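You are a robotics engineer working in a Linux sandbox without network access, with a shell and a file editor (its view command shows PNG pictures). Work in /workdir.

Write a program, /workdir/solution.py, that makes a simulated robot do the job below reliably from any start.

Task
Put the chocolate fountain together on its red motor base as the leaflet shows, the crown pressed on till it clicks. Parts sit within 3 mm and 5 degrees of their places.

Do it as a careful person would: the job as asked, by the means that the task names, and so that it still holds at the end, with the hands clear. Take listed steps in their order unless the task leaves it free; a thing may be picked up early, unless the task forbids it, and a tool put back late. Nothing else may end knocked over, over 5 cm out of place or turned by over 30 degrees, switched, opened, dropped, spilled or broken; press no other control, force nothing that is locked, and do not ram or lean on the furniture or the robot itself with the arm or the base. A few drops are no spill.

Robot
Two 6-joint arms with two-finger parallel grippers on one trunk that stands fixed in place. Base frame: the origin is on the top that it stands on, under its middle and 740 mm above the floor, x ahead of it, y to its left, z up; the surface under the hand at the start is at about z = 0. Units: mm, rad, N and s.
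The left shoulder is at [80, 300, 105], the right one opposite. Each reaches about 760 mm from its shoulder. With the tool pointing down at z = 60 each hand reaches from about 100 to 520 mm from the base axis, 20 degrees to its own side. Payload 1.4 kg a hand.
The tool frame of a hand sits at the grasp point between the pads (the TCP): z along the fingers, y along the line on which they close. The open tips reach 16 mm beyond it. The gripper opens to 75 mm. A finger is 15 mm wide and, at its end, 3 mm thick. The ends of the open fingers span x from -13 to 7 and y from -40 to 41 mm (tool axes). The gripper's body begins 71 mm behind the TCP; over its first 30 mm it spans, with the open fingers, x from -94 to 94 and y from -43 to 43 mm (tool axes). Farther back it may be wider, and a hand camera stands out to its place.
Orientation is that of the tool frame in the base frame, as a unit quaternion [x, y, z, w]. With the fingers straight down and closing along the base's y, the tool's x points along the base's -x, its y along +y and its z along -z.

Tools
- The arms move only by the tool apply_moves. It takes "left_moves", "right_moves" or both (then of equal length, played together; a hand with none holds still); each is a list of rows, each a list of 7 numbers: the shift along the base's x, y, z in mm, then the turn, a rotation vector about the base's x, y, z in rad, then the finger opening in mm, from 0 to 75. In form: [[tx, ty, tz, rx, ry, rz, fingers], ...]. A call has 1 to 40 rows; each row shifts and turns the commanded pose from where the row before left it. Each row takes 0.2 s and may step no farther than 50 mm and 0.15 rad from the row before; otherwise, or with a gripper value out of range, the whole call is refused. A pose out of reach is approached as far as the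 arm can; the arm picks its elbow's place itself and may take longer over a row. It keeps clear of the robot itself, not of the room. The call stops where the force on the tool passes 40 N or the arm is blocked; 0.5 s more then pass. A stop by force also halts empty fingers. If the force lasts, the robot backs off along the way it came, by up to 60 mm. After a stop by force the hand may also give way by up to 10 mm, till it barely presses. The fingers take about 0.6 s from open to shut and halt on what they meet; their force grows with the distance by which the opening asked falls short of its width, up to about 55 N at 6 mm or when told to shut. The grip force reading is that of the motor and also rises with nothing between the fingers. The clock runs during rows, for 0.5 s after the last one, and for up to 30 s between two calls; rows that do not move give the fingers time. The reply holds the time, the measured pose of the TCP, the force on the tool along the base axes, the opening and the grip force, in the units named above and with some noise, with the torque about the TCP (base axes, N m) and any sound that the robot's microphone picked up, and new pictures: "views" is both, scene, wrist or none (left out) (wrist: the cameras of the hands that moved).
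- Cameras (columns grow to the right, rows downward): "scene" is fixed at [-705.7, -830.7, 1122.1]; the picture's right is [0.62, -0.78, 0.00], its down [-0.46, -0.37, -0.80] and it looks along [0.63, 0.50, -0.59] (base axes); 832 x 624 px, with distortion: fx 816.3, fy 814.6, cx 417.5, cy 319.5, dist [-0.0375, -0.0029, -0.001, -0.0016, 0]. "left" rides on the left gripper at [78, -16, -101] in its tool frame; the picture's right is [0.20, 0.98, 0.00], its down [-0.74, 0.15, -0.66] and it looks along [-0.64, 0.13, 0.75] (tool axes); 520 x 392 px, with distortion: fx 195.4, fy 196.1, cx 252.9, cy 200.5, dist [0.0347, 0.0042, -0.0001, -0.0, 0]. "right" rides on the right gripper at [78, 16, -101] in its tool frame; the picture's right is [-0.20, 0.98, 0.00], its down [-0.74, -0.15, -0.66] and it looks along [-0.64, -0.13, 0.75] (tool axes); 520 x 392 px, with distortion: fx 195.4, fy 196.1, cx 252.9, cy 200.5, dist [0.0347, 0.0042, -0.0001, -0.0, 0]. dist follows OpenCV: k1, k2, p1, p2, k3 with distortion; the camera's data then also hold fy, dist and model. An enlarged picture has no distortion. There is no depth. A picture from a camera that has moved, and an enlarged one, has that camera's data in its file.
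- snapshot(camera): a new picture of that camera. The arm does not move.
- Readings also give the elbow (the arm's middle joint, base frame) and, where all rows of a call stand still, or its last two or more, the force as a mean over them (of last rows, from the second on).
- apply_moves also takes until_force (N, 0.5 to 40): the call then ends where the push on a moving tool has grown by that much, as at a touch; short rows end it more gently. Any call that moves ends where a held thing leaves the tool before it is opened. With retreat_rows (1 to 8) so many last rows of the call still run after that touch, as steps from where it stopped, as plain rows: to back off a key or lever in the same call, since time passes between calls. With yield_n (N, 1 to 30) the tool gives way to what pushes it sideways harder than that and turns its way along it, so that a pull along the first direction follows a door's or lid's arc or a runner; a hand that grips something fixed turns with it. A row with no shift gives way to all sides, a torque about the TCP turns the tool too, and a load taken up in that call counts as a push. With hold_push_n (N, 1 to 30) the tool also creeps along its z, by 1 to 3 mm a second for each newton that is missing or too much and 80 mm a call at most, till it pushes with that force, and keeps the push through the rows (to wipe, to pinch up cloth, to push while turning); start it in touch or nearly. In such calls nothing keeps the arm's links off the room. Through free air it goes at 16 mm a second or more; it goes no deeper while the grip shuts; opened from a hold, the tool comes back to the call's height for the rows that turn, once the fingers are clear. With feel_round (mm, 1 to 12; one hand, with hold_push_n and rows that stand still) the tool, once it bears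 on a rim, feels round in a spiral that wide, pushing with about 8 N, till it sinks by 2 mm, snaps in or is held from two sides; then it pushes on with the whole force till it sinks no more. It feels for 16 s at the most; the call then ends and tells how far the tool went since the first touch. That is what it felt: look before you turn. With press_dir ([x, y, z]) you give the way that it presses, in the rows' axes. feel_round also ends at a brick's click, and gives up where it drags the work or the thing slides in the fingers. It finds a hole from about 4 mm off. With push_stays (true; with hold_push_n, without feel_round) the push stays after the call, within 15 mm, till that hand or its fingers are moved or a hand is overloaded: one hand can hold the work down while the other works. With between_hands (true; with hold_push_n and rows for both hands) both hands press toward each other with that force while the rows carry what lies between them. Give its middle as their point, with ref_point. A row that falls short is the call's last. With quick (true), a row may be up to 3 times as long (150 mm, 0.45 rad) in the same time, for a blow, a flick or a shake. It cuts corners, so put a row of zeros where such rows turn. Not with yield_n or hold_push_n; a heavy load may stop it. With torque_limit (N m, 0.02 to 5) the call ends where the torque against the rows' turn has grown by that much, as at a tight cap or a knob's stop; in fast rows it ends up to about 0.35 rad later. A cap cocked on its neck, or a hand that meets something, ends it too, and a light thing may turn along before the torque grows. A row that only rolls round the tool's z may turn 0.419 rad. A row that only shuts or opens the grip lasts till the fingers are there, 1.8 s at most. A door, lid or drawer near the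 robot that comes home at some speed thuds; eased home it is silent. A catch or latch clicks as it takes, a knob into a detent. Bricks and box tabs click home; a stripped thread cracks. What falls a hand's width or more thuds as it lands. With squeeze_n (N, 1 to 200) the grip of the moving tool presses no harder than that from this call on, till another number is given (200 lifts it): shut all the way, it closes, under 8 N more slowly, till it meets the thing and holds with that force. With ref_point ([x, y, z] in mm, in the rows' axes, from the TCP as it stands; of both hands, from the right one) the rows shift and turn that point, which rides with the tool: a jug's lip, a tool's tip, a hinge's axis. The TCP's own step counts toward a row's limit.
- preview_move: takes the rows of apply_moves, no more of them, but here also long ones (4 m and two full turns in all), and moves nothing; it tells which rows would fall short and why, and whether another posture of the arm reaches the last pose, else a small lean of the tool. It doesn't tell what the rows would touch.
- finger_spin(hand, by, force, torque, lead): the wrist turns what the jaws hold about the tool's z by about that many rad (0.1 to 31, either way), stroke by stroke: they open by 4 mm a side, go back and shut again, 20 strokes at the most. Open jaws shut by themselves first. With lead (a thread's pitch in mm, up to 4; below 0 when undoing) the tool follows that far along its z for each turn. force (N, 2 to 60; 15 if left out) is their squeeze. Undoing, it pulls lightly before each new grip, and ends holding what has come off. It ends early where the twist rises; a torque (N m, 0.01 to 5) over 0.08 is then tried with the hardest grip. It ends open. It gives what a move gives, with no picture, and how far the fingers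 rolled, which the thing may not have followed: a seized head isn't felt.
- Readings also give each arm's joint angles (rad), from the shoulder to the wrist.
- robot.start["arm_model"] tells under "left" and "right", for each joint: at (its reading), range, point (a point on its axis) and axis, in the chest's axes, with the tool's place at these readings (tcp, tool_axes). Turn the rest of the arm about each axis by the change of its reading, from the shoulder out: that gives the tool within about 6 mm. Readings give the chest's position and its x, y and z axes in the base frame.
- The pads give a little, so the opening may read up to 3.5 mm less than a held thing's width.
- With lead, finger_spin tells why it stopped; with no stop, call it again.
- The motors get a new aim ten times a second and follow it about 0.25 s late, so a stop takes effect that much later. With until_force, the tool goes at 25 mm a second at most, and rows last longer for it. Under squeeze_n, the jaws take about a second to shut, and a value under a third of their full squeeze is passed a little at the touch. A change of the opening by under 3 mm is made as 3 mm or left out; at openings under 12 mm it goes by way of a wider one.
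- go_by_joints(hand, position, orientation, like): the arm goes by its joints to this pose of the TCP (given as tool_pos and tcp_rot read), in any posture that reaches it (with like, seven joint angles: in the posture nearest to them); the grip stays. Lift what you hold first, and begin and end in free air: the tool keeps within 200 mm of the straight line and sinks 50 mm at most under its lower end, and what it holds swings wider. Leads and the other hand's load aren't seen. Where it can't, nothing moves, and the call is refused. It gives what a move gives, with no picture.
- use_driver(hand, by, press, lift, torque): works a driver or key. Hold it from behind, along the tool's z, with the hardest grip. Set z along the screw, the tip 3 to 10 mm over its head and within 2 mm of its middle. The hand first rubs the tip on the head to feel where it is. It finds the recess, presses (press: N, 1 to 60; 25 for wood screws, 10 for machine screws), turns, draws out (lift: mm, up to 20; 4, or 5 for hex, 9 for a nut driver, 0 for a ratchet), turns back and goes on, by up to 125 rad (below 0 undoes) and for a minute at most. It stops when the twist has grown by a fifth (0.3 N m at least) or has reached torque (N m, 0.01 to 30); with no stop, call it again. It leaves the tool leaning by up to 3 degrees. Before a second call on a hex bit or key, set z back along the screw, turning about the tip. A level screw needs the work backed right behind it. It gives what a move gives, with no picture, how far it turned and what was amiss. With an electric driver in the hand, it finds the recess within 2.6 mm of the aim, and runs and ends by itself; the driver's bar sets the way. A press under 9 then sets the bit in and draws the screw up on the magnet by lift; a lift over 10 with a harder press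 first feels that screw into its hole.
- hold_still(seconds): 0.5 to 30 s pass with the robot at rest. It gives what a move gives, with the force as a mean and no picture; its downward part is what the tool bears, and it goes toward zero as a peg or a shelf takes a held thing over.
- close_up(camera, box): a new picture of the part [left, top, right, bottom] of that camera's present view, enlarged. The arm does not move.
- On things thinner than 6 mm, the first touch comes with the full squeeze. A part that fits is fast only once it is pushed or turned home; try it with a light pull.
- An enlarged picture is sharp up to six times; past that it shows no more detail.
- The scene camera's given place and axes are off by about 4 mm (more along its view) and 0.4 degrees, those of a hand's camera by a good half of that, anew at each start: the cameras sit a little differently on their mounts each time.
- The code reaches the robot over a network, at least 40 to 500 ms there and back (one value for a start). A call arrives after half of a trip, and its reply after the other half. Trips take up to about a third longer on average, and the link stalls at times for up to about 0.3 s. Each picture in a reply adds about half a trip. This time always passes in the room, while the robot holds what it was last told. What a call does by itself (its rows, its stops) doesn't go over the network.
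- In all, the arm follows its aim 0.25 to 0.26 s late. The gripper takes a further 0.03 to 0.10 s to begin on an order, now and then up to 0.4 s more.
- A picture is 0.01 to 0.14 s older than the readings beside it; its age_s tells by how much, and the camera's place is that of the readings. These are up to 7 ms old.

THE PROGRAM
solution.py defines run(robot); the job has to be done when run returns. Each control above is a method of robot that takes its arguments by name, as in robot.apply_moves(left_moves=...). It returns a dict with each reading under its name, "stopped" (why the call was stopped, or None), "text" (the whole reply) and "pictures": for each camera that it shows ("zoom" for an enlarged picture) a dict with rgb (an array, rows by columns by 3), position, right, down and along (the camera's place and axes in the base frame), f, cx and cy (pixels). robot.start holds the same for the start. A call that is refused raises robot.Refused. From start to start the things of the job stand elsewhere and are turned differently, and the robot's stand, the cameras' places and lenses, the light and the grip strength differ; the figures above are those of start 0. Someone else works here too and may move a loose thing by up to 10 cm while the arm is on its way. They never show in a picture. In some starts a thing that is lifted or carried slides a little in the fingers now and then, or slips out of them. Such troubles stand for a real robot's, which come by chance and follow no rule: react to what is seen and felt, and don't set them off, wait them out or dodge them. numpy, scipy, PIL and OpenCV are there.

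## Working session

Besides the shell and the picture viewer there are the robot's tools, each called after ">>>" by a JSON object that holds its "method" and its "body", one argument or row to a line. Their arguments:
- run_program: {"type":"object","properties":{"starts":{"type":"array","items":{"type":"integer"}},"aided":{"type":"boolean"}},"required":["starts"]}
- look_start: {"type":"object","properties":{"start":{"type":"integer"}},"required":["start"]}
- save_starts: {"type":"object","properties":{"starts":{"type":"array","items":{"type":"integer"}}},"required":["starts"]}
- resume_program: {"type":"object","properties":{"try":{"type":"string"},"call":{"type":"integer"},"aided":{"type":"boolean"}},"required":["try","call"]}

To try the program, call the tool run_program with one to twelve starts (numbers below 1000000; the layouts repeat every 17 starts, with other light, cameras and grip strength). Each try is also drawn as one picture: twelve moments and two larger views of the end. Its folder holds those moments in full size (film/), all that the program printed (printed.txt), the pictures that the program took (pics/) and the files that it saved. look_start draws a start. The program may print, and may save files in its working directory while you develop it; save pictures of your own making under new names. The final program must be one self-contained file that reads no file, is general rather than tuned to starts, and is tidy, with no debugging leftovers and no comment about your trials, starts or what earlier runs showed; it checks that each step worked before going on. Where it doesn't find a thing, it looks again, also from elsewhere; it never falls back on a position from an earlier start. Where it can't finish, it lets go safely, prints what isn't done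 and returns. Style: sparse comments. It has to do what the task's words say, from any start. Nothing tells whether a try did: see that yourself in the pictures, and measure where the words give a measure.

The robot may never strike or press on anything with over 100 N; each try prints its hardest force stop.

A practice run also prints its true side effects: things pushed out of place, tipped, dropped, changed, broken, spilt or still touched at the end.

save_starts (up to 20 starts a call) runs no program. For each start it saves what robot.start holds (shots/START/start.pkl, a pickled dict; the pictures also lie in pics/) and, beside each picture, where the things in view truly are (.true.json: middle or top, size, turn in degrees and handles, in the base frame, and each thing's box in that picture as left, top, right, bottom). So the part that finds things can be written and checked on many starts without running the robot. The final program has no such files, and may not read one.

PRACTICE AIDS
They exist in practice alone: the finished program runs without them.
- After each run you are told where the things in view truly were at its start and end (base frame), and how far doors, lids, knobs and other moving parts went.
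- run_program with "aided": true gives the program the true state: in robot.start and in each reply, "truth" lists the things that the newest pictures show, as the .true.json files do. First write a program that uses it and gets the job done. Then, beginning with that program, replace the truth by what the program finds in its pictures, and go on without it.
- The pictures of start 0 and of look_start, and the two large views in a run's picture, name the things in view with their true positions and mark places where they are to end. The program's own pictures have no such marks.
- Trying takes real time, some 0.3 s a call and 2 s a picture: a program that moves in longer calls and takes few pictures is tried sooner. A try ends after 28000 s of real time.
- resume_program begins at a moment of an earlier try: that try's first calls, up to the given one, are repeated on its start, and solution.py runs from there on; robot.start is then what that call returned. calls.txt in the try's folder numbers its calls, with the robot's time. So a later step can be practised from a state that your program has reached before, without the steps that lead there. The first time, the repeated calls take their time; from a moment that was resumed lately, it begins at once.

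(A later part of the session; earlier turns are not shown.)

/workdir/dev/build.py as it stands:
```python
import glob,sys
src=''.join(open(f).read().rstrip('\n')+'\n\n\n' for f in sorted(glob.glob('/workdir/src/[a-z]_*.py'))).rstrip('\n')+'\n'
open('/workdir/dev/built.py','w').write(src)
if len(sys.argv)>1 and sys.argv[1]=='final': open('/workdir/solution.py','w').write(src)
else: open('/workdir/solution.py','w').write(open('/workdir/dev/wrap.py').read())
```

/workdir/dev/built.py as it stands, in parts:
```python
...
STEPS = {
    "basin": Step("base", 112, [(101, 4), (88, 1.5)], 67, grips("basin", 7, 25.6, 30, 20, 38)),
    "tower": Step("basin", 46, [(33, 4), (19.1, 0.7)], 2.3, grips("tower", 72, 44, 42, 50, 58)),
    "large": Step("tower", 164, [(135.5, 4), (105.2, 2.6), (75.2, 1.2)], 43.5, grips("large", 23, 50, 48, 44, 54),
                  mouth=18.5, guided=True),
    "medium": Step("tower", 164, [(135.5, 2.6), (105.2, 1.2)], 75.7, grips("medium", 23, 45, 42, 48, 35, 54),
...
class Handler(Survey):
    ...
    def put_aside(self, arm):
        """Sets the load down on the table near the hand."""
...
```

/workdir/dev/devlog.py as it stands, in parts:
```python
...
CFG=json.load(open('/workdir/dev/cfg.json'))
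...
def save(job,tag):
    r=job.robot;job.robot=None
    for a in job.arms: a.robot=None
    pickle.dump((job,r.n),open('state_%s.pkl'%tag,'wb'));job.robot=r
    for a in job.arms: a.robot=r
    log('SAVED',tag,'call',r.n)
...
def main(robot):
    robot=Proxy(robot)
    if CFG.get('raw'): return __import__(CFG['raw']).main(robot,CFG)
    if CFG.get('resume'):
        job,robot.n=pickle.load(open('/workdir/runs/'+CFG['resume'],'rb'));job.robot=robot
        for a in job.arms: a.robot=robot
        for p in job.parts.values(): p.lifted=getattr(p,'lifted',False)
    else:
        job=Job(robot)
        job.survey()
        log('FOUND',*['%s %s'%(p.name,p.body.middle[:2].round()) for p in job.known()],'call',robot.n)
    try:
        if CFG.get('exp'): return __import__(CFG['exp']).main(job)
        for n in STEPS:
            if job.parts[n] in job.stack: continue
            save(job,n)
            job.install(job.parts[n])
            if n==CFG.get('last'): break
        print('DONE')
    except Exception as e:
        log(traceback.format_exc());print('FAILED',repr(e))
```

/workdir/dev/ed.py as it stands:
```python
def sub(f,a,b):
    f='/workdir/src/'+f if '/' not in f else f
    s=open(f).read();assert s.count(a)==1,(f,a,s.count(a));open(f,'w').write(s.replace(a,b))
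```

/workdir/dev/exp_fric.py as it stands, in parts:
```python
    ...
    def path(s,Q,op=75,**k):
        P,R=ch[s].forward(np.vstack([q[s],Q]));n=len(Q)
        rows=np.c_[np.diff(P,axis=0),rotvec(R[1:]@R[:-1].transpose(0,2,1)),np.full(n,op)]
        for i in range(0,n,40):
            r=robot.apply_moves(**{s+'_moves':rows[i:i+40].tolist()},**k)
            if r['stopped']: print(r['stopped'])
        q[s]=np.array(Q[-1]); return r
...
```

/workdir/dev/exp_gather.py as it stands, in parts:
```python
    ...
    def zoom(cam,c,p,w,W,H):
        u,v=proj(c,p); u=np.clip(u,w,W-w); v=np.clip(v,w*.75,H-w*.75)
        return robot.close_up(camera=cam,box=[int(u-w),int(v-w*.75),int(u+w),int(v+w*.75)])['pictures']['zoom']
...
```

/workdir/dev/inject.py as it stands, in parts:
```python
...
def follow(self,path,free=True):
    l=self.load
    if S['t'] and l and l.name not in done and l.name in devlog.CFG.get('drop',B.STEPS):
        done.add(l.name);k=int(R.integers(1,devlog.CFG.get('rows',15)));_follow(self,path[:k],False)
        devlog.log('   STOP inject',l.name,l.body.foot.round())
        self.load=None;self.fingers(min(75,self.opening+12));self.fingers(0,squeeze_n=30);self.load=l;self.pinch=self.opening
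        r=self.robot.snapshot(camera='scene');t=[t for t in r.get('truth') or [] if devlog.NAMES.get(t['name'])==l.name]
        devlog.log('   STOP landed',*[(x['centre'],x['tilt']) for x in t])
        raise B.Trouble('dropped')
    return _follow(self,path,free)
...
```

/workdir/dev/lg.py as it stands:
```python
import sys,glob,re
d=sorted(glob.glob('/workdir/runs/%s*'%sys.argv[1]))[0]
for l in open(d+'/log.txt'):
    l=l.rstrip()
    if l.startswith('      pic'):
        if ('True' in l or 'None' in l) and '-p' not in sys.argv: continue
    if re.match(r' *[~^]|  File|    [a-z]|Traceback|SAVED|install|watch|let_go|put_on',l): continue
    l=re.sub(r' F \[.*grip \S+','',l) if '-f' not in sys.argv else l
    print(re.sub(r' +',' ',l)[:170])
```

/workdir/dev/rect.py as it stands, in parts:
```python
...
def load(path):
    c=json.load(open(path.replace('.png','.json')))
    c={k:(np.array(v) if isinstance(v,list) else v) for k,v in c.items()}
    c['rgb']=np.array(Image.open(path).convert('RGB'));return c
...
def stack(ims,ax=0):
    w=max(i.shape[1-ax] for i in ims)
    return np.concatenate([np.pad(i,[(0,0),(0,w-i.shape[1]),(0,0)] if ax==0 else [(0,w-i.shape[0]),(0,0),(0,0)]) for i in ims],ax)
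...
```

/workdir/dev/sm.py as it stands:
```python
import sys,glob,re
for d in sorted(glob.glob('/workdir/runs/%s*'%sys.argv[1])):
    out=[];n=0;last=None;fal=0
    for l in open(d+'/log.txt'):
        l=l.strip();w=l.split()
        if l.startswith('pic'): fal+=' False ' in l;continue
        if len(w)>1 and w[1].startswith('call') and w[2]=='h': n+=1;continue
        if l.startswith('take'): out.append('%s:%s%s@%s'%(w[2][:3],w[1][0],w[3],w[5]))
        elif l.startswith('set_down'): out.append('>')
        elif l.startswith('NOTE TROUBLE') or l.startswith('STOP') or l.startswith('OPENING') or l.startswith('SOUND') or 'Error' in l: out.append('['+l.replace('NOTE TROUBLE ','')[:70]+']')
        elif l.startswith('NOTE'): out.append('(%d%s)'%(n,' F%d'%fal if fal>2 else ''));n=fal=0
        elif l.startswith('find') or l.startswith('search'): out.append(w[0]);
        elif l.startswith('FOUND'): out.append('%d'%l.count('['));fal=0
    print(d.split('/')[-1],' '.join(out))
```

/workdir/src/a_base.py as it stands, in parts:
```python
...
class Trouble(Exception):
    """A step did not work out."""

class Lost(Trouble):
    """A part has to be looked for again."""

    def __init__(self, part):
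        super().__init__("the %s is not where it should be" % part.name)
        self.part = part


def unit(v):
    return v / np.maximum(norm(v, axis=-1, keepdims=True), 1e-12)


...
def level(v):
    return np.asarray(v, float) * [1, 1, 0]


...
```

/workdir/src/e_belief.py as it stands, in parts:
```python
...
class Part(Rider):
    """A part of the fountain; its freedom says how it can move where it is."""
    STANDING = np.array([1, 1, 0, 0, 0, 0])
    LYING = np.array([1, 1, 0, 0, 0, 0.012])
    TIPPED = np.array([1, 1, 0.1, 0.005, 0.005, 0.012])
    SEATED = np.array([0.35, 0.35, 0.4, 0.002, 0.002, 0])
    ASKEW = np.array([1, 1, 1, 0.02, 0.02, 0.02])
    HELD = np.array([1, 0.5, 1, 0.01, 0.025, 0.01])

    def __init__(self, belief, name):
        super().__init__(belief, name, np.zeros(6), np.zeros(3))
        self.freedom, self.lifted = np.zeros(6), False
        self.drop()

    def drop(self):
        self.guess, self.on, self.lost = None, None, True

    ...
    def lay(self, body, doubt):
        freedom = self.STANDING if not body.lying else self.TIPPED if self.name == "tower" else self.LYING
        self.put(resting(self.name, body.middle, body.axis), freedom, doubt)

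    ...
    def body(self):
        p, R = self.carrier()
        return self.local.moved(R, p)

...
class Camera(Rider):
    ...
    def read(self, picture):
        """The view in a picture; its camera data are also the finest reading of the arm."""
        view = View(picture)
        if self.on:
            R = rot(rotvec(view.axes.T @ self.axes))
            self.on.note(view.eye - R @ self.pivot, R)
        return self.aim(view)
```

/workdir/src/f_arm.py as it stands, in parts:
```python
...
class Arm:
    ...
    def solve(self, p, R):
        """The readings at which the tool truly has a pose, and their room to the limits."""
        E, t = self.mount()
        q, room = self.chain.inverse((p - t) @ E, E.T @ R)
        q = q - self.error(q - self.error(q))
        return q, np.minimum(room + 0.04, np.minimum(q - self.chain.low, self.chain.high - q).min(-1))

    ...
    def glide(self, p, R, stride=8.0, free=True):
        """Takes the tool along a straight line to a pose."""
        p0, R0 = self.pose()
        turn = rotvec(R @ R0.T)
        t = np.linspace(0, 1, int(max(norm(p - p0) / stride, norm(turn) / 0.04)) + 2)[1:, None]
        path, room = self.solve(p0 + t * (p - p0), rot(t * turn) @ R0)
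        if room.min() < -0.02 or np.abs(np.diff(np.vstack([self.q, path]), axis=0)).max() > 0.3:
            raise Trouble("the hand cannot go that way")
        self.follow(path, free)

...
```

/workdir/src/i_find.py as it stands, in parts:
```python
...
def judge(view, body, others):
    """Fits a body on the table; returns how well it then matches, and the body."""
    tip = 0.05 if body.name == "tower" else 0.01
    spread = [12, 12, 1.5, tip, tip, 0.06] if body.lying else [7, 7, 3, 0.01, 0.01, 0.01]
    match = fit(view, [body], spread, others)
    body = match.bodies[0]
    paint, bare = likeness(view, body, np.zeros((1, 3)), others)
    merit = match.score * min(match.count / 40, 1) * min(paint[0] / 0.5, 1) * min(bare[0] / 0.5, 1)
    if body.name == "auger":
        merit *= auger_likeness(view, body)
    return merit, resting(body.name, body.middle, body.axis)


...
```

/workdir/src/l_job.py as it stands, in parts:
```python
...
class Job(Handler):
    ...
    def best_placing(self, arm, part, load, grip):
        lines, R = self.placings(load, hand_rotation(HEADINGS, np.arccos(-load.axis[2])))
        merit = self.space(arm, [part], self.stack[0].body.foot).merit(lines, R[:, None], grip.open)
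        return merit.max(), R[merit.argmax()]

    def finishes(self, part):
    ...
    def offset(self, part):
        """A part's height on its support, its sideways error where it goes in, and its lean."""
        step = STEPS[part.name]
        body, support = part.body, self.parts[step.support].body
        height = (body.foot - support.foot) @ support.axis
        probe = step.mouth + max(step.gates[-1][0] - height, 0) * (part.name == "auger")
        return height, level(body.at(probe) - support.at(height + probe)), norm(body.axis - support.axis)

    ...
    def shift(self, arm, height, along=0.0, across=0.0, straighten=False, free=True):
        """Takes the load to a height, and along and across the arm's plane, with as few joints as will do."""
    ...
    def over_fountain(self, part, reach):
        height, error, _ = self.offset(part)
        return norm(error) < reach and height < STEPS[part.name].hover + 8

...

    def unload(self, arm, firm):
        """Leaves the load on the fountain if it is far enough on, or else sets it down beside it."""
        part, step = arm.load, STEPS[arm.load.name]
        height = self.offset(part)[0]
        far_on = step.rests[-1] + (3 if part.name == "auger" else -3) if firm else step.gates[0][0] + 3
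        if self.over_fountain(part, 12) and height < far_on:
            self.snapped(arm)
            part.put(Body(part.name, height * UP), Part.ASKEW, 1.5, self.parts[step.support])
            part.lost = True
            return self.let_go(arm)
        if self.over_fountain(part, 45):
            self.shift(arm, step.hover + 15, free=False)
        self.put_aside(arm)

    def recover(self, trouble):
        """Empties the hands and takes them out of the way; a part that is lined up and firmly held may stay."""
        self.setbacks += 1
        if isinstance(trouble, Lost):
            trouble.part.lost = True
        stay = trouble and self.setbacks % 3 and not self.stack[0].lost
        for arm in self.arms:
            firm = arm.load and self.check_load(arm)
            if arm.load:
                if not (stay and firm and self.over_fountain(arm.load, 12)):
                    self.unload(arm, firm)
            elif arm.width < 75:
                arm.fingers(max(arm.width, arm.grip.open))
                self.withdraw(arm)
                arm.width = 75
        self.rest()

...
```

>>> {"method": "run_program", "body": {
  "starts": [51,53,54,55,63,66],
  "aided": true
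}}

```text
start 51: the program ran to its end; ended at 3620 s after 423 calls; force stops 0; side effects: none; picture: runs/048_start51/film.png
truly, at the start (base frame, mm): fountain motor base middle [421.0, 123.0, 51.0], turned 3.0 degrees; fountain basin middle [263.0, 355.0, 19.0], turned 56.0 degrees; fountain tower middle [249.0, 188.0, 77.0], turned 126.0 degrees; large fountain tier middle [222.0, -20.0, 17.0], turned 34.0 degrees; medium fountain tier middle [294.0, -258.0, 17.0], turned 140.0 degrees; small fountain tier middle [371.0, -41.0, 17.0], turned 116.0 degrees; fountain auger middle [477.0, 298.0, 11.0], turned 7.0 degrees; fountain crown middle [577.0, -210.0, 10.0], turned 4.0 degrees; black filter foam middle [425.0, -385.0, 45.0], turned -90.0 degrees; filter grid middle [285.0, -366.0, 50.0], turned -90.0 degrees; filter grid middle [285.0, -411.0, 50.0], turned -90.0 degrees; drip stand middle [285.0, -415.0, 13.0], turned -90.0 degrees; blue filter foam middle [425.0, -475.0, 45.0], turned -90.0 degrees; filter impeller middle [285.0, -459.0, 27.0], turned -90.0 degrees; chocolate fountain leaflet middle [624.0, 145.0, 133.0], turned -91.0 degrees; carbon cartridge middle [425.0, -560.0, 45.0], turned -90.0 degrees
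truly, at the end (base frame, mm): fountain motor base middle [421.0, 123.0, 51.0], turned 3.0 degrees; fountain basin middle [421.0, 123.0, 85.0], turned 10.0 degrees; fountain tower middle [246.0, 24.0, 45.0], turned 148.0 degrees; large fountain tier middle [222.0, -20.0, 17.0], turned 34.0 degrees; medium fountain tier middle [294.0, -258.0, 17.0], turned 140.0 degrees; small fountain tier middle [371.0, -41.0, 17.0], turned 116.0 degrees; fountain auger middle [477.0, 298.0, 11.0], turned 7.0 degrees; fountain crown middle [577.0, -210.0, 10.0], turned 4.0 degrees; chocolate fountain leaflet middle [624.0, 145.0, 133.0], turned -91.0 degrees; filter grid middle [285.0, -411.0, 50.0], turned -90.0 degrees; filter grid middle [285.0, -366.0, 50.0], turned -90.0 degrees; filter impeller middle [285.0, -459.0, 27.0], turned -90.0 degrees; drip stand middle [285.0, -415.0, 13.0], turned -90.0 degrees; blue filter foam middle [425.0, -475.0, 45.0], turned -90.0 degrees; black filter foam middle [425.0, -385.0, 45.0], turned -90.0 degrees; carbon cartridge middle [425.0, -560.0, 45.0], turned -90.0 degrees
FAILED Lost('the tower is not where it should be')

start 53: the program ran to its end; ended at 1293 s after 802 calls; force stops 0; side effects: cf large was dropped, not set down; cf tower was dropped, not set down; picture: runs/048_start53/film.png
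truly, at the start (base frame, mm): fountain motor base middle [387.0, 240.0, 51.0], turned -108.0 degrees; fountain basin middle [218.0, 485.0, 19.0], turned 122.0 degrees; fountain tower middle [334.0, 63.0, 77.0], turned 170.0 degrees; large fountain tier middle [198.0, 61.0, 17.0], turned 104.0 degrees; medium fountain tier middle [218.0, -104.0, 17.0], turned -7.0 degrees; small fountain tier middle [440.0, 49.0, 17.0], turned 155.0 degrees; fountain auger middle [454.0, 460.0, 11.0], turned 15.0 degrees; fountain crown middle [332.0, -148.0, 10.0], turned 56.0 degrees; black filter foam middle [425.0, -285.0, 45.0], turned -90.0 degrees; blue filter foam middle [425.0, -375.0, 45.0], turned -90.0 degrees; filter grid middle [285.0, -311.0, 50.0], turned -90.0 degrees; filter grid middle [285.0, -266.0, 50.0], turned -90.0 degrees; filter impeller middle [285.0, -359.0, 27.0], turned -90.0 degrees; drip stand middle [285.0, -315.0, 13.0], turned -90.0 degrees; carbon cartridge middle [425.0, -460.0, 45.0], turned -90.0 degrees; chocolate fountain leaflet middle [628.0, 273.0, 133.0], turned -87.0 degrees
truly, at the end (base frame, mm): fountain motor base middle [387.0, 240.0, 51.0], turned -108.0 degrees; fountain basin middle [387.0, 240.0, 85.0], turned 75.0 degrees; fountain tower middle [387.0, 240.0, 146.0], turned -179.0 degrees; large fountain tier middle [387.0, 239.0, 130.0], turned 137.0 degrees; medium fountain tier middle [387.0, 240.0, 162.0], turned 54.0 degrees; small fountain tier middle [387.0, 239.0, 192.0], turned 154.0 degrees; fountain auger middle [387.0, 240.0, 168.0], turned -40.0 degrees; fountain crown middle [387.0, 240.0, 224.0], turned 101.0 degrees; filter case middle [285.0, -540.0, 60.0], turned -90.0 degrees; filter impeller middle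 [285.0, -359.0, 27.0], turned -90.0 degrees; filter grid middle [285.0, -311.0, 50.0], turned -90.0 degrees; carbon cartridge middle [425.0, -460.0, 45.0], turned -90.0 degrees; filter grid middle [285.0, -266.0, 50.0], turned -90.0 degrees; blue filter foam middle [425.0, -375.0, 45.0], turned -90.0 degrees; drip stand middle [285.0, -315.0, 13.0], turned -90.0 degrees; black filter foam middle [425.0, -285.0, 45.0], turned -90.0 degrees
DONE

start 54: the program ran to its end; ended at 1296 s after 720 calls; force stops 0; side effects: none; picture: runs/048_start54/film.png
truly, at the start (base frame, mm): fountain motor base middle [211.0, 12.0, 51.0], turned 1.0 degrees; fountain basin middle [227.0, 270.0, 19.0], turned -90.0 degrees; fountain tower middle [413.0, -91.0, 77.0], turned -48.0 degrees; large fountain tier middle [159.0, -162.0, 17.0], turned -151.0 degrees; medium fountain tier middle [291.0, -350.0, 17.0], turned 37.0 degrees; small fountain tier middle [507.0, -297.0, 17.0], turned -107.0 degrees; fountain auger middle [441.0, 290.0, 11.0], turned -11.0 degrees; fountain crown middle [408.0, -361.0, 10.0], turned -14.0 degrees; black filter foam middle [425.0, -485.0, 45.0], turned -90.0 degrees; filter grid middle [285.0, -466.0, 50.0], turned -90.0 degrees; drip stand middle [285.0, -515.0, 13.0], turned -90.0 degrees; blue filter foam middle [425.0, -575.0, 45.0], turned -90.0 degrees; chocolate fountain leaflet middle [622.0, 50.0, 133.0], turned -86.0 degrees
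truly, at the end (base frame, mm): fountain motor base middle [211.0, 12.0, 51.0], turned 1.0 degrees; fountain basin middle [211.0, 13.0, 85.0], turned -173.0 degrees; fountain tower middle [211.0, 13.0, 146.0], turned 128.0 degrees; large fountain tier middle [210.0, 13.0, 130.0], turned 168.0 degrees; medium fountain tier middle [211.0, 14.0, 162.0], turned 109.0 degrees; small fountain tier middle [211.0, 13.0, 192.0], turned -41.0 degrees; fountain auger middle [212.0, 12.0, 168.0], turned 162.0 degrees; fountain crown middle [211.0, 13.0, 224.0], turned 71.0 degrees; filter grid middle [285.0, -466.0, 50.0], turned -90.0 degrees; filter grid middle [285.0, -511.0, 50.0], turned -90.0 degrees; filter impeller middle [285.0, -559.0, 27.0], turned -90.0 degrees; drip stand middle [285.0, -515.0, 13.0], turned -90.0 degrees; black filter foam middle [425.0, -485.0, 45.0], turned -90.0 degrees; blue filter foam middle [425.0, -575.0, 45.0], turned -90.0 degrees; carbon cartridge middle [425.0, -660.0, 45.0], turned -90.0 degrees; filter case middle [285.0, -740.0, 60.0], turned -90.0 degrees
DONE

start 55: the program ran to its end; ended at 1966 s after 822 calls; force stops 0; side effects: cf small is still touched; picture: runs/048_start55/film.png
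truly, at the start (base frame, mm): fountain motor base middle [275.0, 188.0, 51.0], turned 153.0 degrees; fountain basin middle [326.0, 415.0, 19.0], turned -5.0 degrees; fountain tower middle [434.0, 88.0, 77.0], turned -167.0 degrees; large fountain tier middle [239.0, -90.0, 17.0], turned -128.0 degrees; medium fountain tier middle [281.0, -264.0, 17.0], turned -144.0 degrees; small fountain tier middle [510.0, -248.0, 17.0], turned -8.0 degrees; fountain auger middle [457.0, 321.0, 11.0], turned 0.0 degrees; fountain crown middle [396.0, -87.0, 10.0], turned 130.0 degrees; black filter foam middle [425.0, -385.0, 45.0], turned -90.0 degrees; filter grid middle [285.0, -366.0, 50.0], turned -90.0 degrees; filter grid middle [285.0, -411.0, 50.0], turned -90.0 degrees; drip stand middle [285.0, -415.0, 13.0], turned -90.0 degrees; blue filter foam middle [425.0, -475.0, 45.0], turned -90.0 degrees; filter impeller middle [285.0, -459.0, 27.0], turned -90.0 degrees; chocolate fountain leaflet middle [596.0, 136.0, 133.0], turned -94.0 degrees; carbon cartridge middle [425.0, -560.0, 45.0], turned -90.0 degrees
truly, at the end (base frame, mm): fountain motor base middle [275.0, 188.0, 51.0], turned 153.0 degrees; fountain basin middle [275.0, 188.0, 85.0], turned -58.0 degrees; fountain tower middle [275.0, 187.0, 146.0], turned -150.0 degrees; large fountain tier middle [276.0, 187.0, 130.0], turned -79.0 degrees; medium fountain tier middle [275.0, 188.0, 162.0], turned -111.0 degrees; small fountain tier middle [270.0, 183.0, 222.0], turned 63.0 degrees; fountain auger middle [459.0, 323.0, 11.0], turned -15.0 degrees; fountain crown middle [396.0, -87.0, 10.0], turned 130.0 degrees; chocolate fountain leaflet middle [596.0, 136.0, 133.0], turned -94.0 degrees
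FAILED Trouble('the hand cannot go that way')

start 63: the program ran to its end; ended at 1415 s after 742 calls; force stops 0; side effects: cf large was dropped, not set down; cf tower was dropped, not set down; picture: runs/048_start63/film.png
truly, at the start (base frame, mm): fountain motor base middle [320.0, 123.0, 51.0], turned 3.0 degrees; fountain basin middle [215.0, 364.0, 19.0], turned -97.0 degrees; fountain tower middle [393.0, -181.0, 77.0], turned 27.0 degrees; large fountain tier middle [157.0, 29.0, 17.0], turned -83.0 degrees; medium fountain tier middle [92.0, -132.0, 17.0], turned -128.0 degrees; small fountain tier middle [327.0, -91.0, 17.0], turned 86.0 degrees; fountain auger middle [459.0, 350.0, 11.0], turned -25.0 degrees; fountain crown middle [430.0, -42.0, 10.0], turned 27.0 degrees; black filter foam middle [425.0, -385.0, 45.0], turned -90.0 degrees; filter grid middle [285.0, -366.0, 50.0], turned -90.0 degrees; filter grid middle [285.0, -411.0, 50.0], turned -90.0 degrees; drip stand middle [285.0, -415.0, 13.0], turned -90.0 degrees; blue filter foam middle [425.0, -475.0, 45.0], turned -90.0 degrees; filter impeller middle [285.0, -459.0, 27.0], turned -90.0 degrees; chocolate fountain leaflet middle [635.0, 175.0, 133.0], turned -87.0 degrees; carbon cartridge middle [425.0, -560.0, 45.0], turned -90.0 degrees
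truly, at the end (base frame, mm): fountain motor base middle [320.0, 123.0, 51.0], turned 3.0 degrees; fountain basin middle [321.0, 124.0, 85.0], turned 176.0 degrees; fountain tower middle [321.0, 123.0, 146.0], turned 71.0 degrees; large fountain tier middle [322.0, 124.0, 130.0], turned -80.0 degrees; medium fountain tier middle [321.0, 123.0, 162.0], turned -79.0 degrees; small fountain tier middle [322.0, 124.0, 192.0], turned 97.0 degrees; fountain auger middle [320.0, 123.0, 168.0], turned 156.0 degrees; fountain crown middle [321.0, 123.0, 224.0], turned -14.0 degrees; filter grid middle [285.0, -411.0, 50.0], turned -90.0 degrees; filter grid middle [285.0, -366.0, 50.0], turned -90.0 degrees; filter impeller middle [285.0, -459.0, 27.0], turned -90.0 degrees; drip stand middle [285.0, -415.0, 13.0], turned -90.0 degrees; blue filter foam middle [425.0, -475.0, 45.0], turned -90.0 degrees; black filter foam middle [425.0, -385.0, 45.0], turned -90.0 degrees; carbon cartridge middle [425.0, -560.0, 45.0], turned -90.0 degrees; filter case middle [285.0, -640.0, 60.0], turned -90.0 degrees
DONE

start 66: the program ran to its end; ended at 2014 s after 797 calls; force stops 0; side effects: none; picture: runs/048_start66/film.png
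truly, at the start (base frame, mm): fountain motor base middle [328.0, 142.0, 51.0], turned -76.0 degrees; fountain basin middle [277.0, 362.0, 19.0], turned 103.0 degrees; fountain tower middle [442.0, 3.0, 77.0], turned -48.0 degrees; large fountain tier middle [154.0, -14.0, 17.0], turned 88.0 degrees; medium fountain tier middle [251.0, -170.0, 17.0], turned 167.0 degrees; small fountain tier middle [462.0, -131.0, 17.0], turned -113.0 degrees; fountain auger middle [482.0, 209.0, 11.0], turned -9.0 degrees; fountain crown middle [257.0, -276.0, 10.0], turned -83.0 degrees; black filter foam middle [425.0, -385.0, 45.0], turned -90.0 degrees; filter grid middle [285.0, -366.0, 50.0], turned -90.0 degrees; filter grid middle [285.0, -411.0, 50.0], turned -90.0 degrees; drip stand middle [285.0, -415.0, 13.0], turned -90.0 degrees; blue filter foam middle [425.0, -475.0, 45.0], turned -90.0 degrees; filter impeller middle [285.0, -459.0, 27.0], turned -90.0 degrees; carbon cartridge middle [425.0, -560.0, 45.0], turned -90.0 degrees; chocolate fountain leaflet middle [631.0, 95.0, 133.0], turned -88.0 degrees
truly, at the end (base frame, mm): 
FAILED Trouble('the small is nowhere to be seen')
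```

```bash
cd /workdir; python dev/sm.py 048 | sed 's/\[dropped call [0-9]*\] search ([0-9F ]*) find//g; s/STOP inject [a-z]* \[ *[-0-9.]* *[-0-9.]* */drop z/g; s/STOP landed//g; s/\.0//g; s/is not where it should be/LOST/g; s/the //g' | cut -c1-1100
```

```text
048_start51 find 8 bas:l20@22 [drop z81.]] [ ([310, 318, 19], 0)]  bas:l20@51 (8) tow:r50@112 [drop z171.]] [SOUND 128 thud] [ ([246, 24, 45], 74)]  [tower is nowhere to be seen call 185] search (0 F9) find [tower is nowhere to be seen call 234] search (0 F6) find tow:l-70@277 [tower LOST call 280] search (0 F6) find [tower is nowhere to be seen call 331] search (0 F6) find tow:l-70@372 [tower LOST call 375] search (0 F7) find tow:l-70@420 [tower LOST call 423]
048_start53 find 8 bas:l20@21 [drop z132.]] [SOUND 37 thud] [ ([306, 407, 19], 0)]  bas:l20@52 (7) tow:l42@109 [drop z155.]] [SOUND 125 thud] [ ([315, 155, 77], 0)]  tow:r58@140 (7) lar:l48@199 [drop z181.]] [SOUND 220 thud] [ ([247, 64, 17], 0)]  lar:l48@236 (10) med:l42@298 [drop z56.]] [ ([230, -90, 17], 0)]  med:l42@330 (8) sma:l42@392 [drop z178.]] [SOUND 412 thud] [ ([412, 102, 17], 0)]  sma:r48@427 > sma:l42@456 (14) aug:l90@534 > [drop z59.]] [ ([423, 480, 11], 90)]  aug:l90@570 (11) cro:l42@654 [drop z50.]] [ ([331, -141, 10], 0)]  cro:l35@690 (0) [SOUND 791 snap] (26)
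048_start54 find 8 bas:l20@21 [drop z67.]] [ ([238, 253, 19], 0)]  bas:l20@50 (7) tow:r42@105 [drop z157.]] [SOUND 119 thud, thud] [ ([293, -168, 25], 90)]  tow:r58@135 (8) lar:l44@201 [drop z50.]] [ ([158, -164, 17], 0)]  lar:l48@240 (10) med:r42@308 [drop z105.]] [SOUND 322 thud] [ ([321, -270, 17], 0)]  med:r42@340 (11) sma:r42@396 [drop z64.]] [ ([493, -279, 17], 0)]  sma:r35@431 (4) aug:l90@474 [drop z86.]] [ ([475, 258, 11], 90)]  aug:l90@508 (10) cro:r42@585 [drop z98.]] [SOUND 599 thud] [ ([408, -343, 10], 0)]  cro:r42@615 (0) [SOUND 710 snap] (22)
048_start55 find 8 bas:l30@22 [drop z83.]] [ ([342, 373, 19], 0)]  bas:l30@51 (8) tow:r50@112 [drop z179.]] [SOUND 126 thud] [ ([275, -43, 39], 78)]  tow:l90@144 > tow:l58@178 [STOP 191 stopped in row 18 (left hand): held thing left tool; ] [OPENING 191 43.5 7.2] [tower slipped in fingers call 191] search (0) find tow:l110@210 > tow:l58@239 [STOP 250 stopped in row 5 (left hand): held thing left tool; t] [OPENING 250 43.5 27.6] [tower slipped in fingers call 250] search (0 F3) find tow:l58@267 [STOP 280 stopped in row 26 (left hand): held thing left tool; ] [OPENING 280 43.5 0] [tower slipped in fingers call 280] search (0 F3) find tow:l90@297 > tow:l58@326 [STOP 339 stopped in row 24 (left hand): held thing left tool; ] [OPENING 339 43.5 23.1] [tower slipped in fingers call 339] search (0 F3) find tow:l110@366 > [STOP 379 stopped in row 12 (left hand): held thing left tool; ] [OPENING 379 42.6 13.2] [tower slipped in fingers call 379] search (0 F9) find tow:l110@398 > tow:l58@427 (6 F6) lar:l48@481 [STOP 492 stopped in row 5 (left hand): held thing left tool; t] [OPENING 492 48.6 23
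048_start63 find 8 bas:l20@21 [drop z65.]] [ ([226, 364, 19], 0)]  bas:l20@50 (8) tow:r42@109 [drop z140.]] [SOUND 123 thud] [ ([540, -147, 25], 90)]  tow:r110@139 > tow:l-70@168 > tow:l58@199 (6) lar:l48@250 [drop z245.]] [SOUND 264 thud] [ ([198, 37, 17], 0)]  lar:r48@282 (10) med:l42@346 [drop z165.]] [SOUND 360 thud] [ ([234, -52, 17], 0)]  med:l42@375 (8) sma:l42@436 [drop z211.]] [SOUND 450 thud] [ ([308, -5, 17], 0)]  sma:r54@465 (6) aug:l90@515 [drop z87.]] [ ([491, 328, 11], 90)]  aug:l90@549 (12) cro:l42@625 [drop z64.]] [ ([425, -37, 10], 0)]  cro:r90@660 (0) [crown has turned over call 662] cro:l42@666 (0) [SOUND 730 snap] (15)
048_start66 find 8 bas:l30@22 [drop z68.]] [ ([290, 323, 19], 0)]  bas:l30@52 (8) tow:r42@110 [drop z52.]] [ ([325, -65, 25], 90)]  tow:r-70@144 > tow:l58@177 (17 F4) lar:l48@270 [drop z180.]] [SOUND 286 thud] [ ([204, -4, 17], 0)]  lar:l48@301 (14) med:l42@381 [drop z60.]] [ ([259, -163, 17], 0)]  med:l48@417 (8) sma:l42@475 [drop z100.]] [SOUND 496 thud] []  [small is nowhere to be seen call 552] search (0 F3) find [small is nowhere to be seen call 601] search (0) find [small is nowhere to be seen call 650] search (0) find [small is nowhere to be seen call 699] search (0 F3) find [small is nowhere to be seen call 748] search (0 F4) find [small is nowhere to be seen call 797]
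```

```bash
cd /workdir; python dev/lg.py 048_start55 -f | awk '/take left large/,0' | grep -v "^ pic\|^recover\|^find\|^search" | sed 's/lag \[[^]]*\]//; s/stopped in//; s/the held thing left the tool.*/LEFT/' | cut -c1-130 | awk '!/^ (large|medium) call/' | head -90
```

```text
take left large 48 call 481 t2179
 STOP 492  row 5 (left hand): LEFT
 OPENING 492 48.6 23.4
NOTE TROUBLE the large slipped in the fingers call 492
NOTE large [-0.1, -0.06, -0.1, -0.1] call 503
take left large 48 call 505 t2233
 STOP inject large [263. -56. 112.]
 SOUND 519 thud
 STOP landed ([274.0, -58.0, 17.0], 0)
NOTE TROUBLE dropped call 521
NOTE large [-0.1, -0.1, -0.1, -0.1] call 533
take left large 48 call 539 t2313
NOTE large [1.17, 0.03, -0.15, -0.15] call 598
take left medium 48 call 601 t2430
 STOP inject medium [ 284. -238. 81.]
 STOP landed ([299.0, -245.0, 17.0], 0)
NOTE TROUBLE dropped call 620
NOTE medium [-0.1, -0.09, -0.1] call 632
take left medium 42 call 637 t2505
NOTE medium [1.13, -0.15, -0.15] call 693
take right small 54 call 696 t2615
 STOP inject small [ 499. -225. 70.]
 STOP landed ([507.0, -228.0, 17.0], 0)
NOTE TROUBLE dropped call 719
NOTE small [-0.1, -0.1] call 731
take right small 54 call 733 t2672
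 small call763 h 173.4 err [-18. -7.7] lean 0.4 -> 135.5 F [-1. -1.5 -2.1]  grip 38.7 [242.0, 276.0] 1
 small call766 h 139.8 err [-8.5 3.7] lean 4.9 -> 135.5 F [0.4 1.8 1.8]  grip 38.7 [205.0, 244.0] 5
NOTE TROUBLE the hand cannot go that way call 766
NOTE small [0.4, 0.4, 0.4, -0.05, -0.05, -0.05, -0.05, -0.05, -0.05, -0.05, 0.17, 0.18, 0.31, 0.0, 0.0] call 771
 small call779 h 139.3 err [-8.3 2.1] lean 4.6 -> 135.5 F [0.6 0.1 0.4]  grip 38.7 [205.0, 244.0] 5
 small call783 h 143.7 err [-6.2 -2.9] lean 0.9 -> 135.5 F [0. 1.5 1.4]  grip 38.7 [212.0, 246.0] 1
 small call786 h 136.5 err [-6.1 3. ] lean 0.7 -> 135.5 F [-0.8 -2.3 -1.5]  grip 38.7 [204.0, 239.0] 1
NOTE TROUBLE the hand cannot go that way call 786
NOTE small [0.42, 0.42, 0.42, -0.05, -0.05, -0.05, -0.05, -0.05, -0.05, -0.05, 0.19, 0.2, 0.26, 0.37, 0.0] call 791
NOTE TROUBLE the hand cannot go that way call 791
NOTE small [0.42, 0.42, 0.42, -0.05, -0.05, -0.05, -0.05, -0.05, -0.05, -0.05, 0.17, 0.2, 0.29, 0.37, 0.0] call 796
 small call804 h 136.1 err [-6.5 2.2] lean 0.7 -> 135.5 F [-0.2 -1.2 -1. ]  grip 38.7 [205.0, 239.0] 1
NOTE TROUBLE the hand cannot go that way call 804
NOTE small [0.42, 0.42, 0.42, -0.05, -0.05, -0.05, -0.05, -0.05, -0.05, 0.13, 0.16, 0.2, 0.3, 0.19, 0.0] call 809
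 small call817 h 136.0 err [-6.5 2. ] lean 0.7 -> 135.5 F [-1.1 -2. -1. ]  grip 38.7 [205.0, 239.0] 1
NOTE TROUBLE the hand cannot go that way call 817
NOTE small [0.41, 0.41, 0.41, -0.05, -0.05, -0.05, -0.05, -0.05, -0.05, 0.07, 0.16, 0.17, 0.0, 0.12, 0.0] call 822
NOTE TROUBLE the hand cannot go that way call 822
built.Trouble: the hand cannot go that way
```

```bash
cd /workdir; grep -E "pic[0-9]+ call(190|279|338|378|439|438) " runs/048_start55/log.txt | cut -c1-120; ids=$(grep -E "pic[0-9]+ call(190|279|338) " runs/048_start55/log.txt | sed 's/ *pic//;s/ .*//'); python - $ids <<'EOF'
import sys,glob
from PIL import Image
ims=[Image.open('/workdir/runs/048_start55/v/%03d.jpg'%int(i)).resize((400,300)) for i in sys.argv[1:]]
W=Image.new('RGB',(1200,750))
for i,m in enumerate(ims): W.paste(m,(400*i,0))
for i,s in enumerate((51,66)):
    f=[f for f in sorted(glob.glob('/workdir/runs/048_start%d/pics/*zoom.png'%s)) if Image.open(f).size[0]>600][-1]
    W.paste(Image.open(f).resize((600,450)),(600*i,300))
W.save('/workdir/pics/a.png')
EOF
```

```text
      pic86 call190 left tower True 0.76 n331 s0 [0.1 0.3 1. ]
      pic119 call279 left tower True 0.75 n332 s0 [-0.   0.8  0.4]
      pic143 call338 left tower True 0.77 n331 s0 [ 0.4  0.1 -0.6]
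      pic157 call378 left tower True 0.64 n476 s1 [0.8 0.4 1.5]
      pic181 call439 left tower True 0.74 n333 s0 [-0.2  0.7  0.4]
```

View /workdir/pics/a.png

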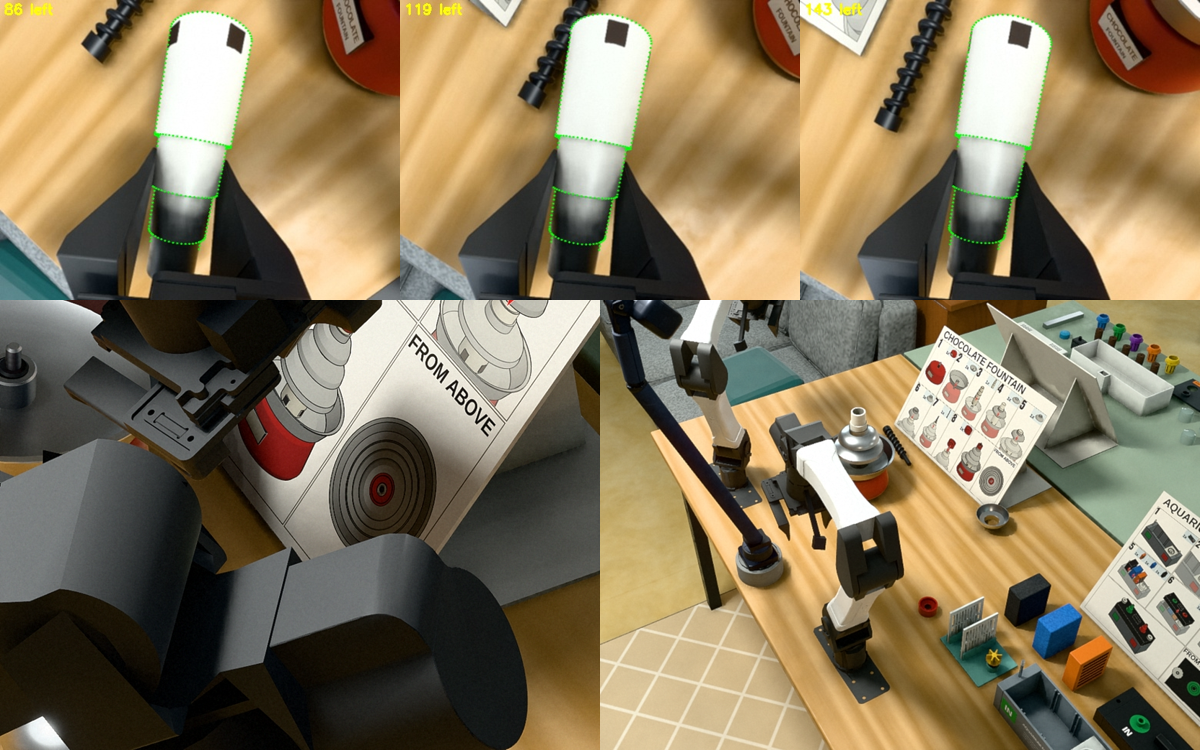

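```bash
cd /workdir/dev; cat > /tmp/e1.py <<'EOF'
import sys,re; sys.path.insert(0,'/workdir/dev')
from ed import sub
sub('a_base.py','''class Lost(Trouble):''','''class OutOfReach(Trouble):
    """A hand cannot go where it should."""


class Lost(Trouble):''')
sub('f_arm.py','''raise Trouble("the hand cannot go that way")''','''raise OutOfReach("the %s hand cannot go that way" % self.side)''')
sub('l_job.py','''        return merit.max(), R[merit.argmax()]
''','''        spare = arm.solve(lines[:, 0] + 20 * unit(level(lines[:, 0] - arm.chain.foot)), R)[1]
        merit = np.minimum(merit, np.maximum(spare / 0.22, 0.03))
        return merit.max(), R[merit.argmax()]
''')
sub('l_job.py','''        if self.over_fountain(part, 45):
            self.shift(arm, step.hover + 15, free=False)
        self.put_aside(arm)
''','''        if self.over_fountain(part, 45):
            self.lift_off(arm)
        self.put_aside(arm)
''')
sub('l_job.py','''    def unload(self, arm, firm):''','''    def lift_off(self, arm):
        """Raises the load off the fountain; once it is free it may go aslant."""
        step = STEPS[arm.load.name]
        if self.offset(arm.load)[0] < step.gates[0][0] - 3:
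            self.shift(arm, step.gates[0][0] + 5, free=False)
        for along in (0, -60, 40):
            with contextlib.suppress(OutOfReach):
                return self.shift(arm, step.hover + 15, along, free=False)

    def unload(self, arm, firm):''')
sub('l_job.py','''        stay = trouble and self.setbacks % 3 and not self.stack[0].lost
''','''        stay = trouble and not isinstance(trouble, OutOfReach) and self.setbacks % 3 and not self.stack[0].lost
''')
sub('e_belief.py','''    TIPPED = np.array([1, 1, 0.1, 0.005, 0.005, 0.012])
''','''    PROPPED = np.array([1, 1, 0.8, 0.014, 0.014, 0.012])
''')
sub('e_belief.py','''self.TIPPED if''','''self.PROPPED if''')
sub('i_find.py','''    tip = 0.05 if body.name == "tower" else 0.01
    spread = [12, 12, 1.5, tip, tip, 0.06] if body.lying else [7, 7, 3, 0.01, 0.01, 0.01]
''','''    rise, tip = (10, 0.16) if body.name == "tower" else (1.5, 0.01)
    spread = [12, 12, rise, tip, tip, 0.06] if body.lying else [7, 7, 3, 0.01, 0.01, 0.01]
''')
sub('/workdir/dev/devlog.py','''        for p in job.parts.values(): p.lifted=getattr(p,'lifted',False)
''','''        if CFG.get('lost'):
            for a in job.arms: a.read(robot.start);a.command=a.q
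            p=job.parts[CFG['lost']];p.drop();p.lifted=True;job.setbacks=1
''')
EOF
python /tmp/e1.py; python build.py; grep -n "^search\|^find" ../runs/048_start51/log.txt | head -4; python - <<'EOF'
import json
c=json.load(open('cfg_std.json'));c.update(resume='048_start51/state_tower.pkl',lost='tower',last='tower',attempts=3)
json.dump(c,open('cfg.json','w'))
EOF
```

```text
1:find  call 2 t3
64:search basin call 44 t231
68:find  call 49 t245
173:search tower call 137 t441
```

```bash
cd /workdir && cat dev/cfg.json && echo && cat dev/cfg_std.json && echo && wc -l src/* && cat solution.py && ls
```

```text
{"wrap": ["install", "take", "put_on", "set_down", "recover", "search", "find"], "resume": "048_start51/state_tower.pkl", "lost": "tower", "last": "tower", "attempts": 3}
{"wrap":["install","take","put_on","set_down","recover","search","find"]}

   93 src/a_base.py
  158 src/b_shapes.py
   65 src/c_kin.py
  178 src/d_vision.py
  134 src/e_belief.py
  154 src/f_arm.py
  148 src/g_plan.py
  121 src/h_bench.py
  125 src/i_find.py
  134 src/j_survey.py
  172 src/k_handle.py
  411 src/l_job.py
   11 src/m_run.py
 1904 total
import sys,os,pickle,time,json,glob
sys.path.insert(0,'/workdir/dev')
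import built as B
from built import *
import devlog
def run(robot):
    devlog.main(robot)
__pycache__
dev
lay.py
mont.py
pics
runs
shots
solution.py
src
start0
```

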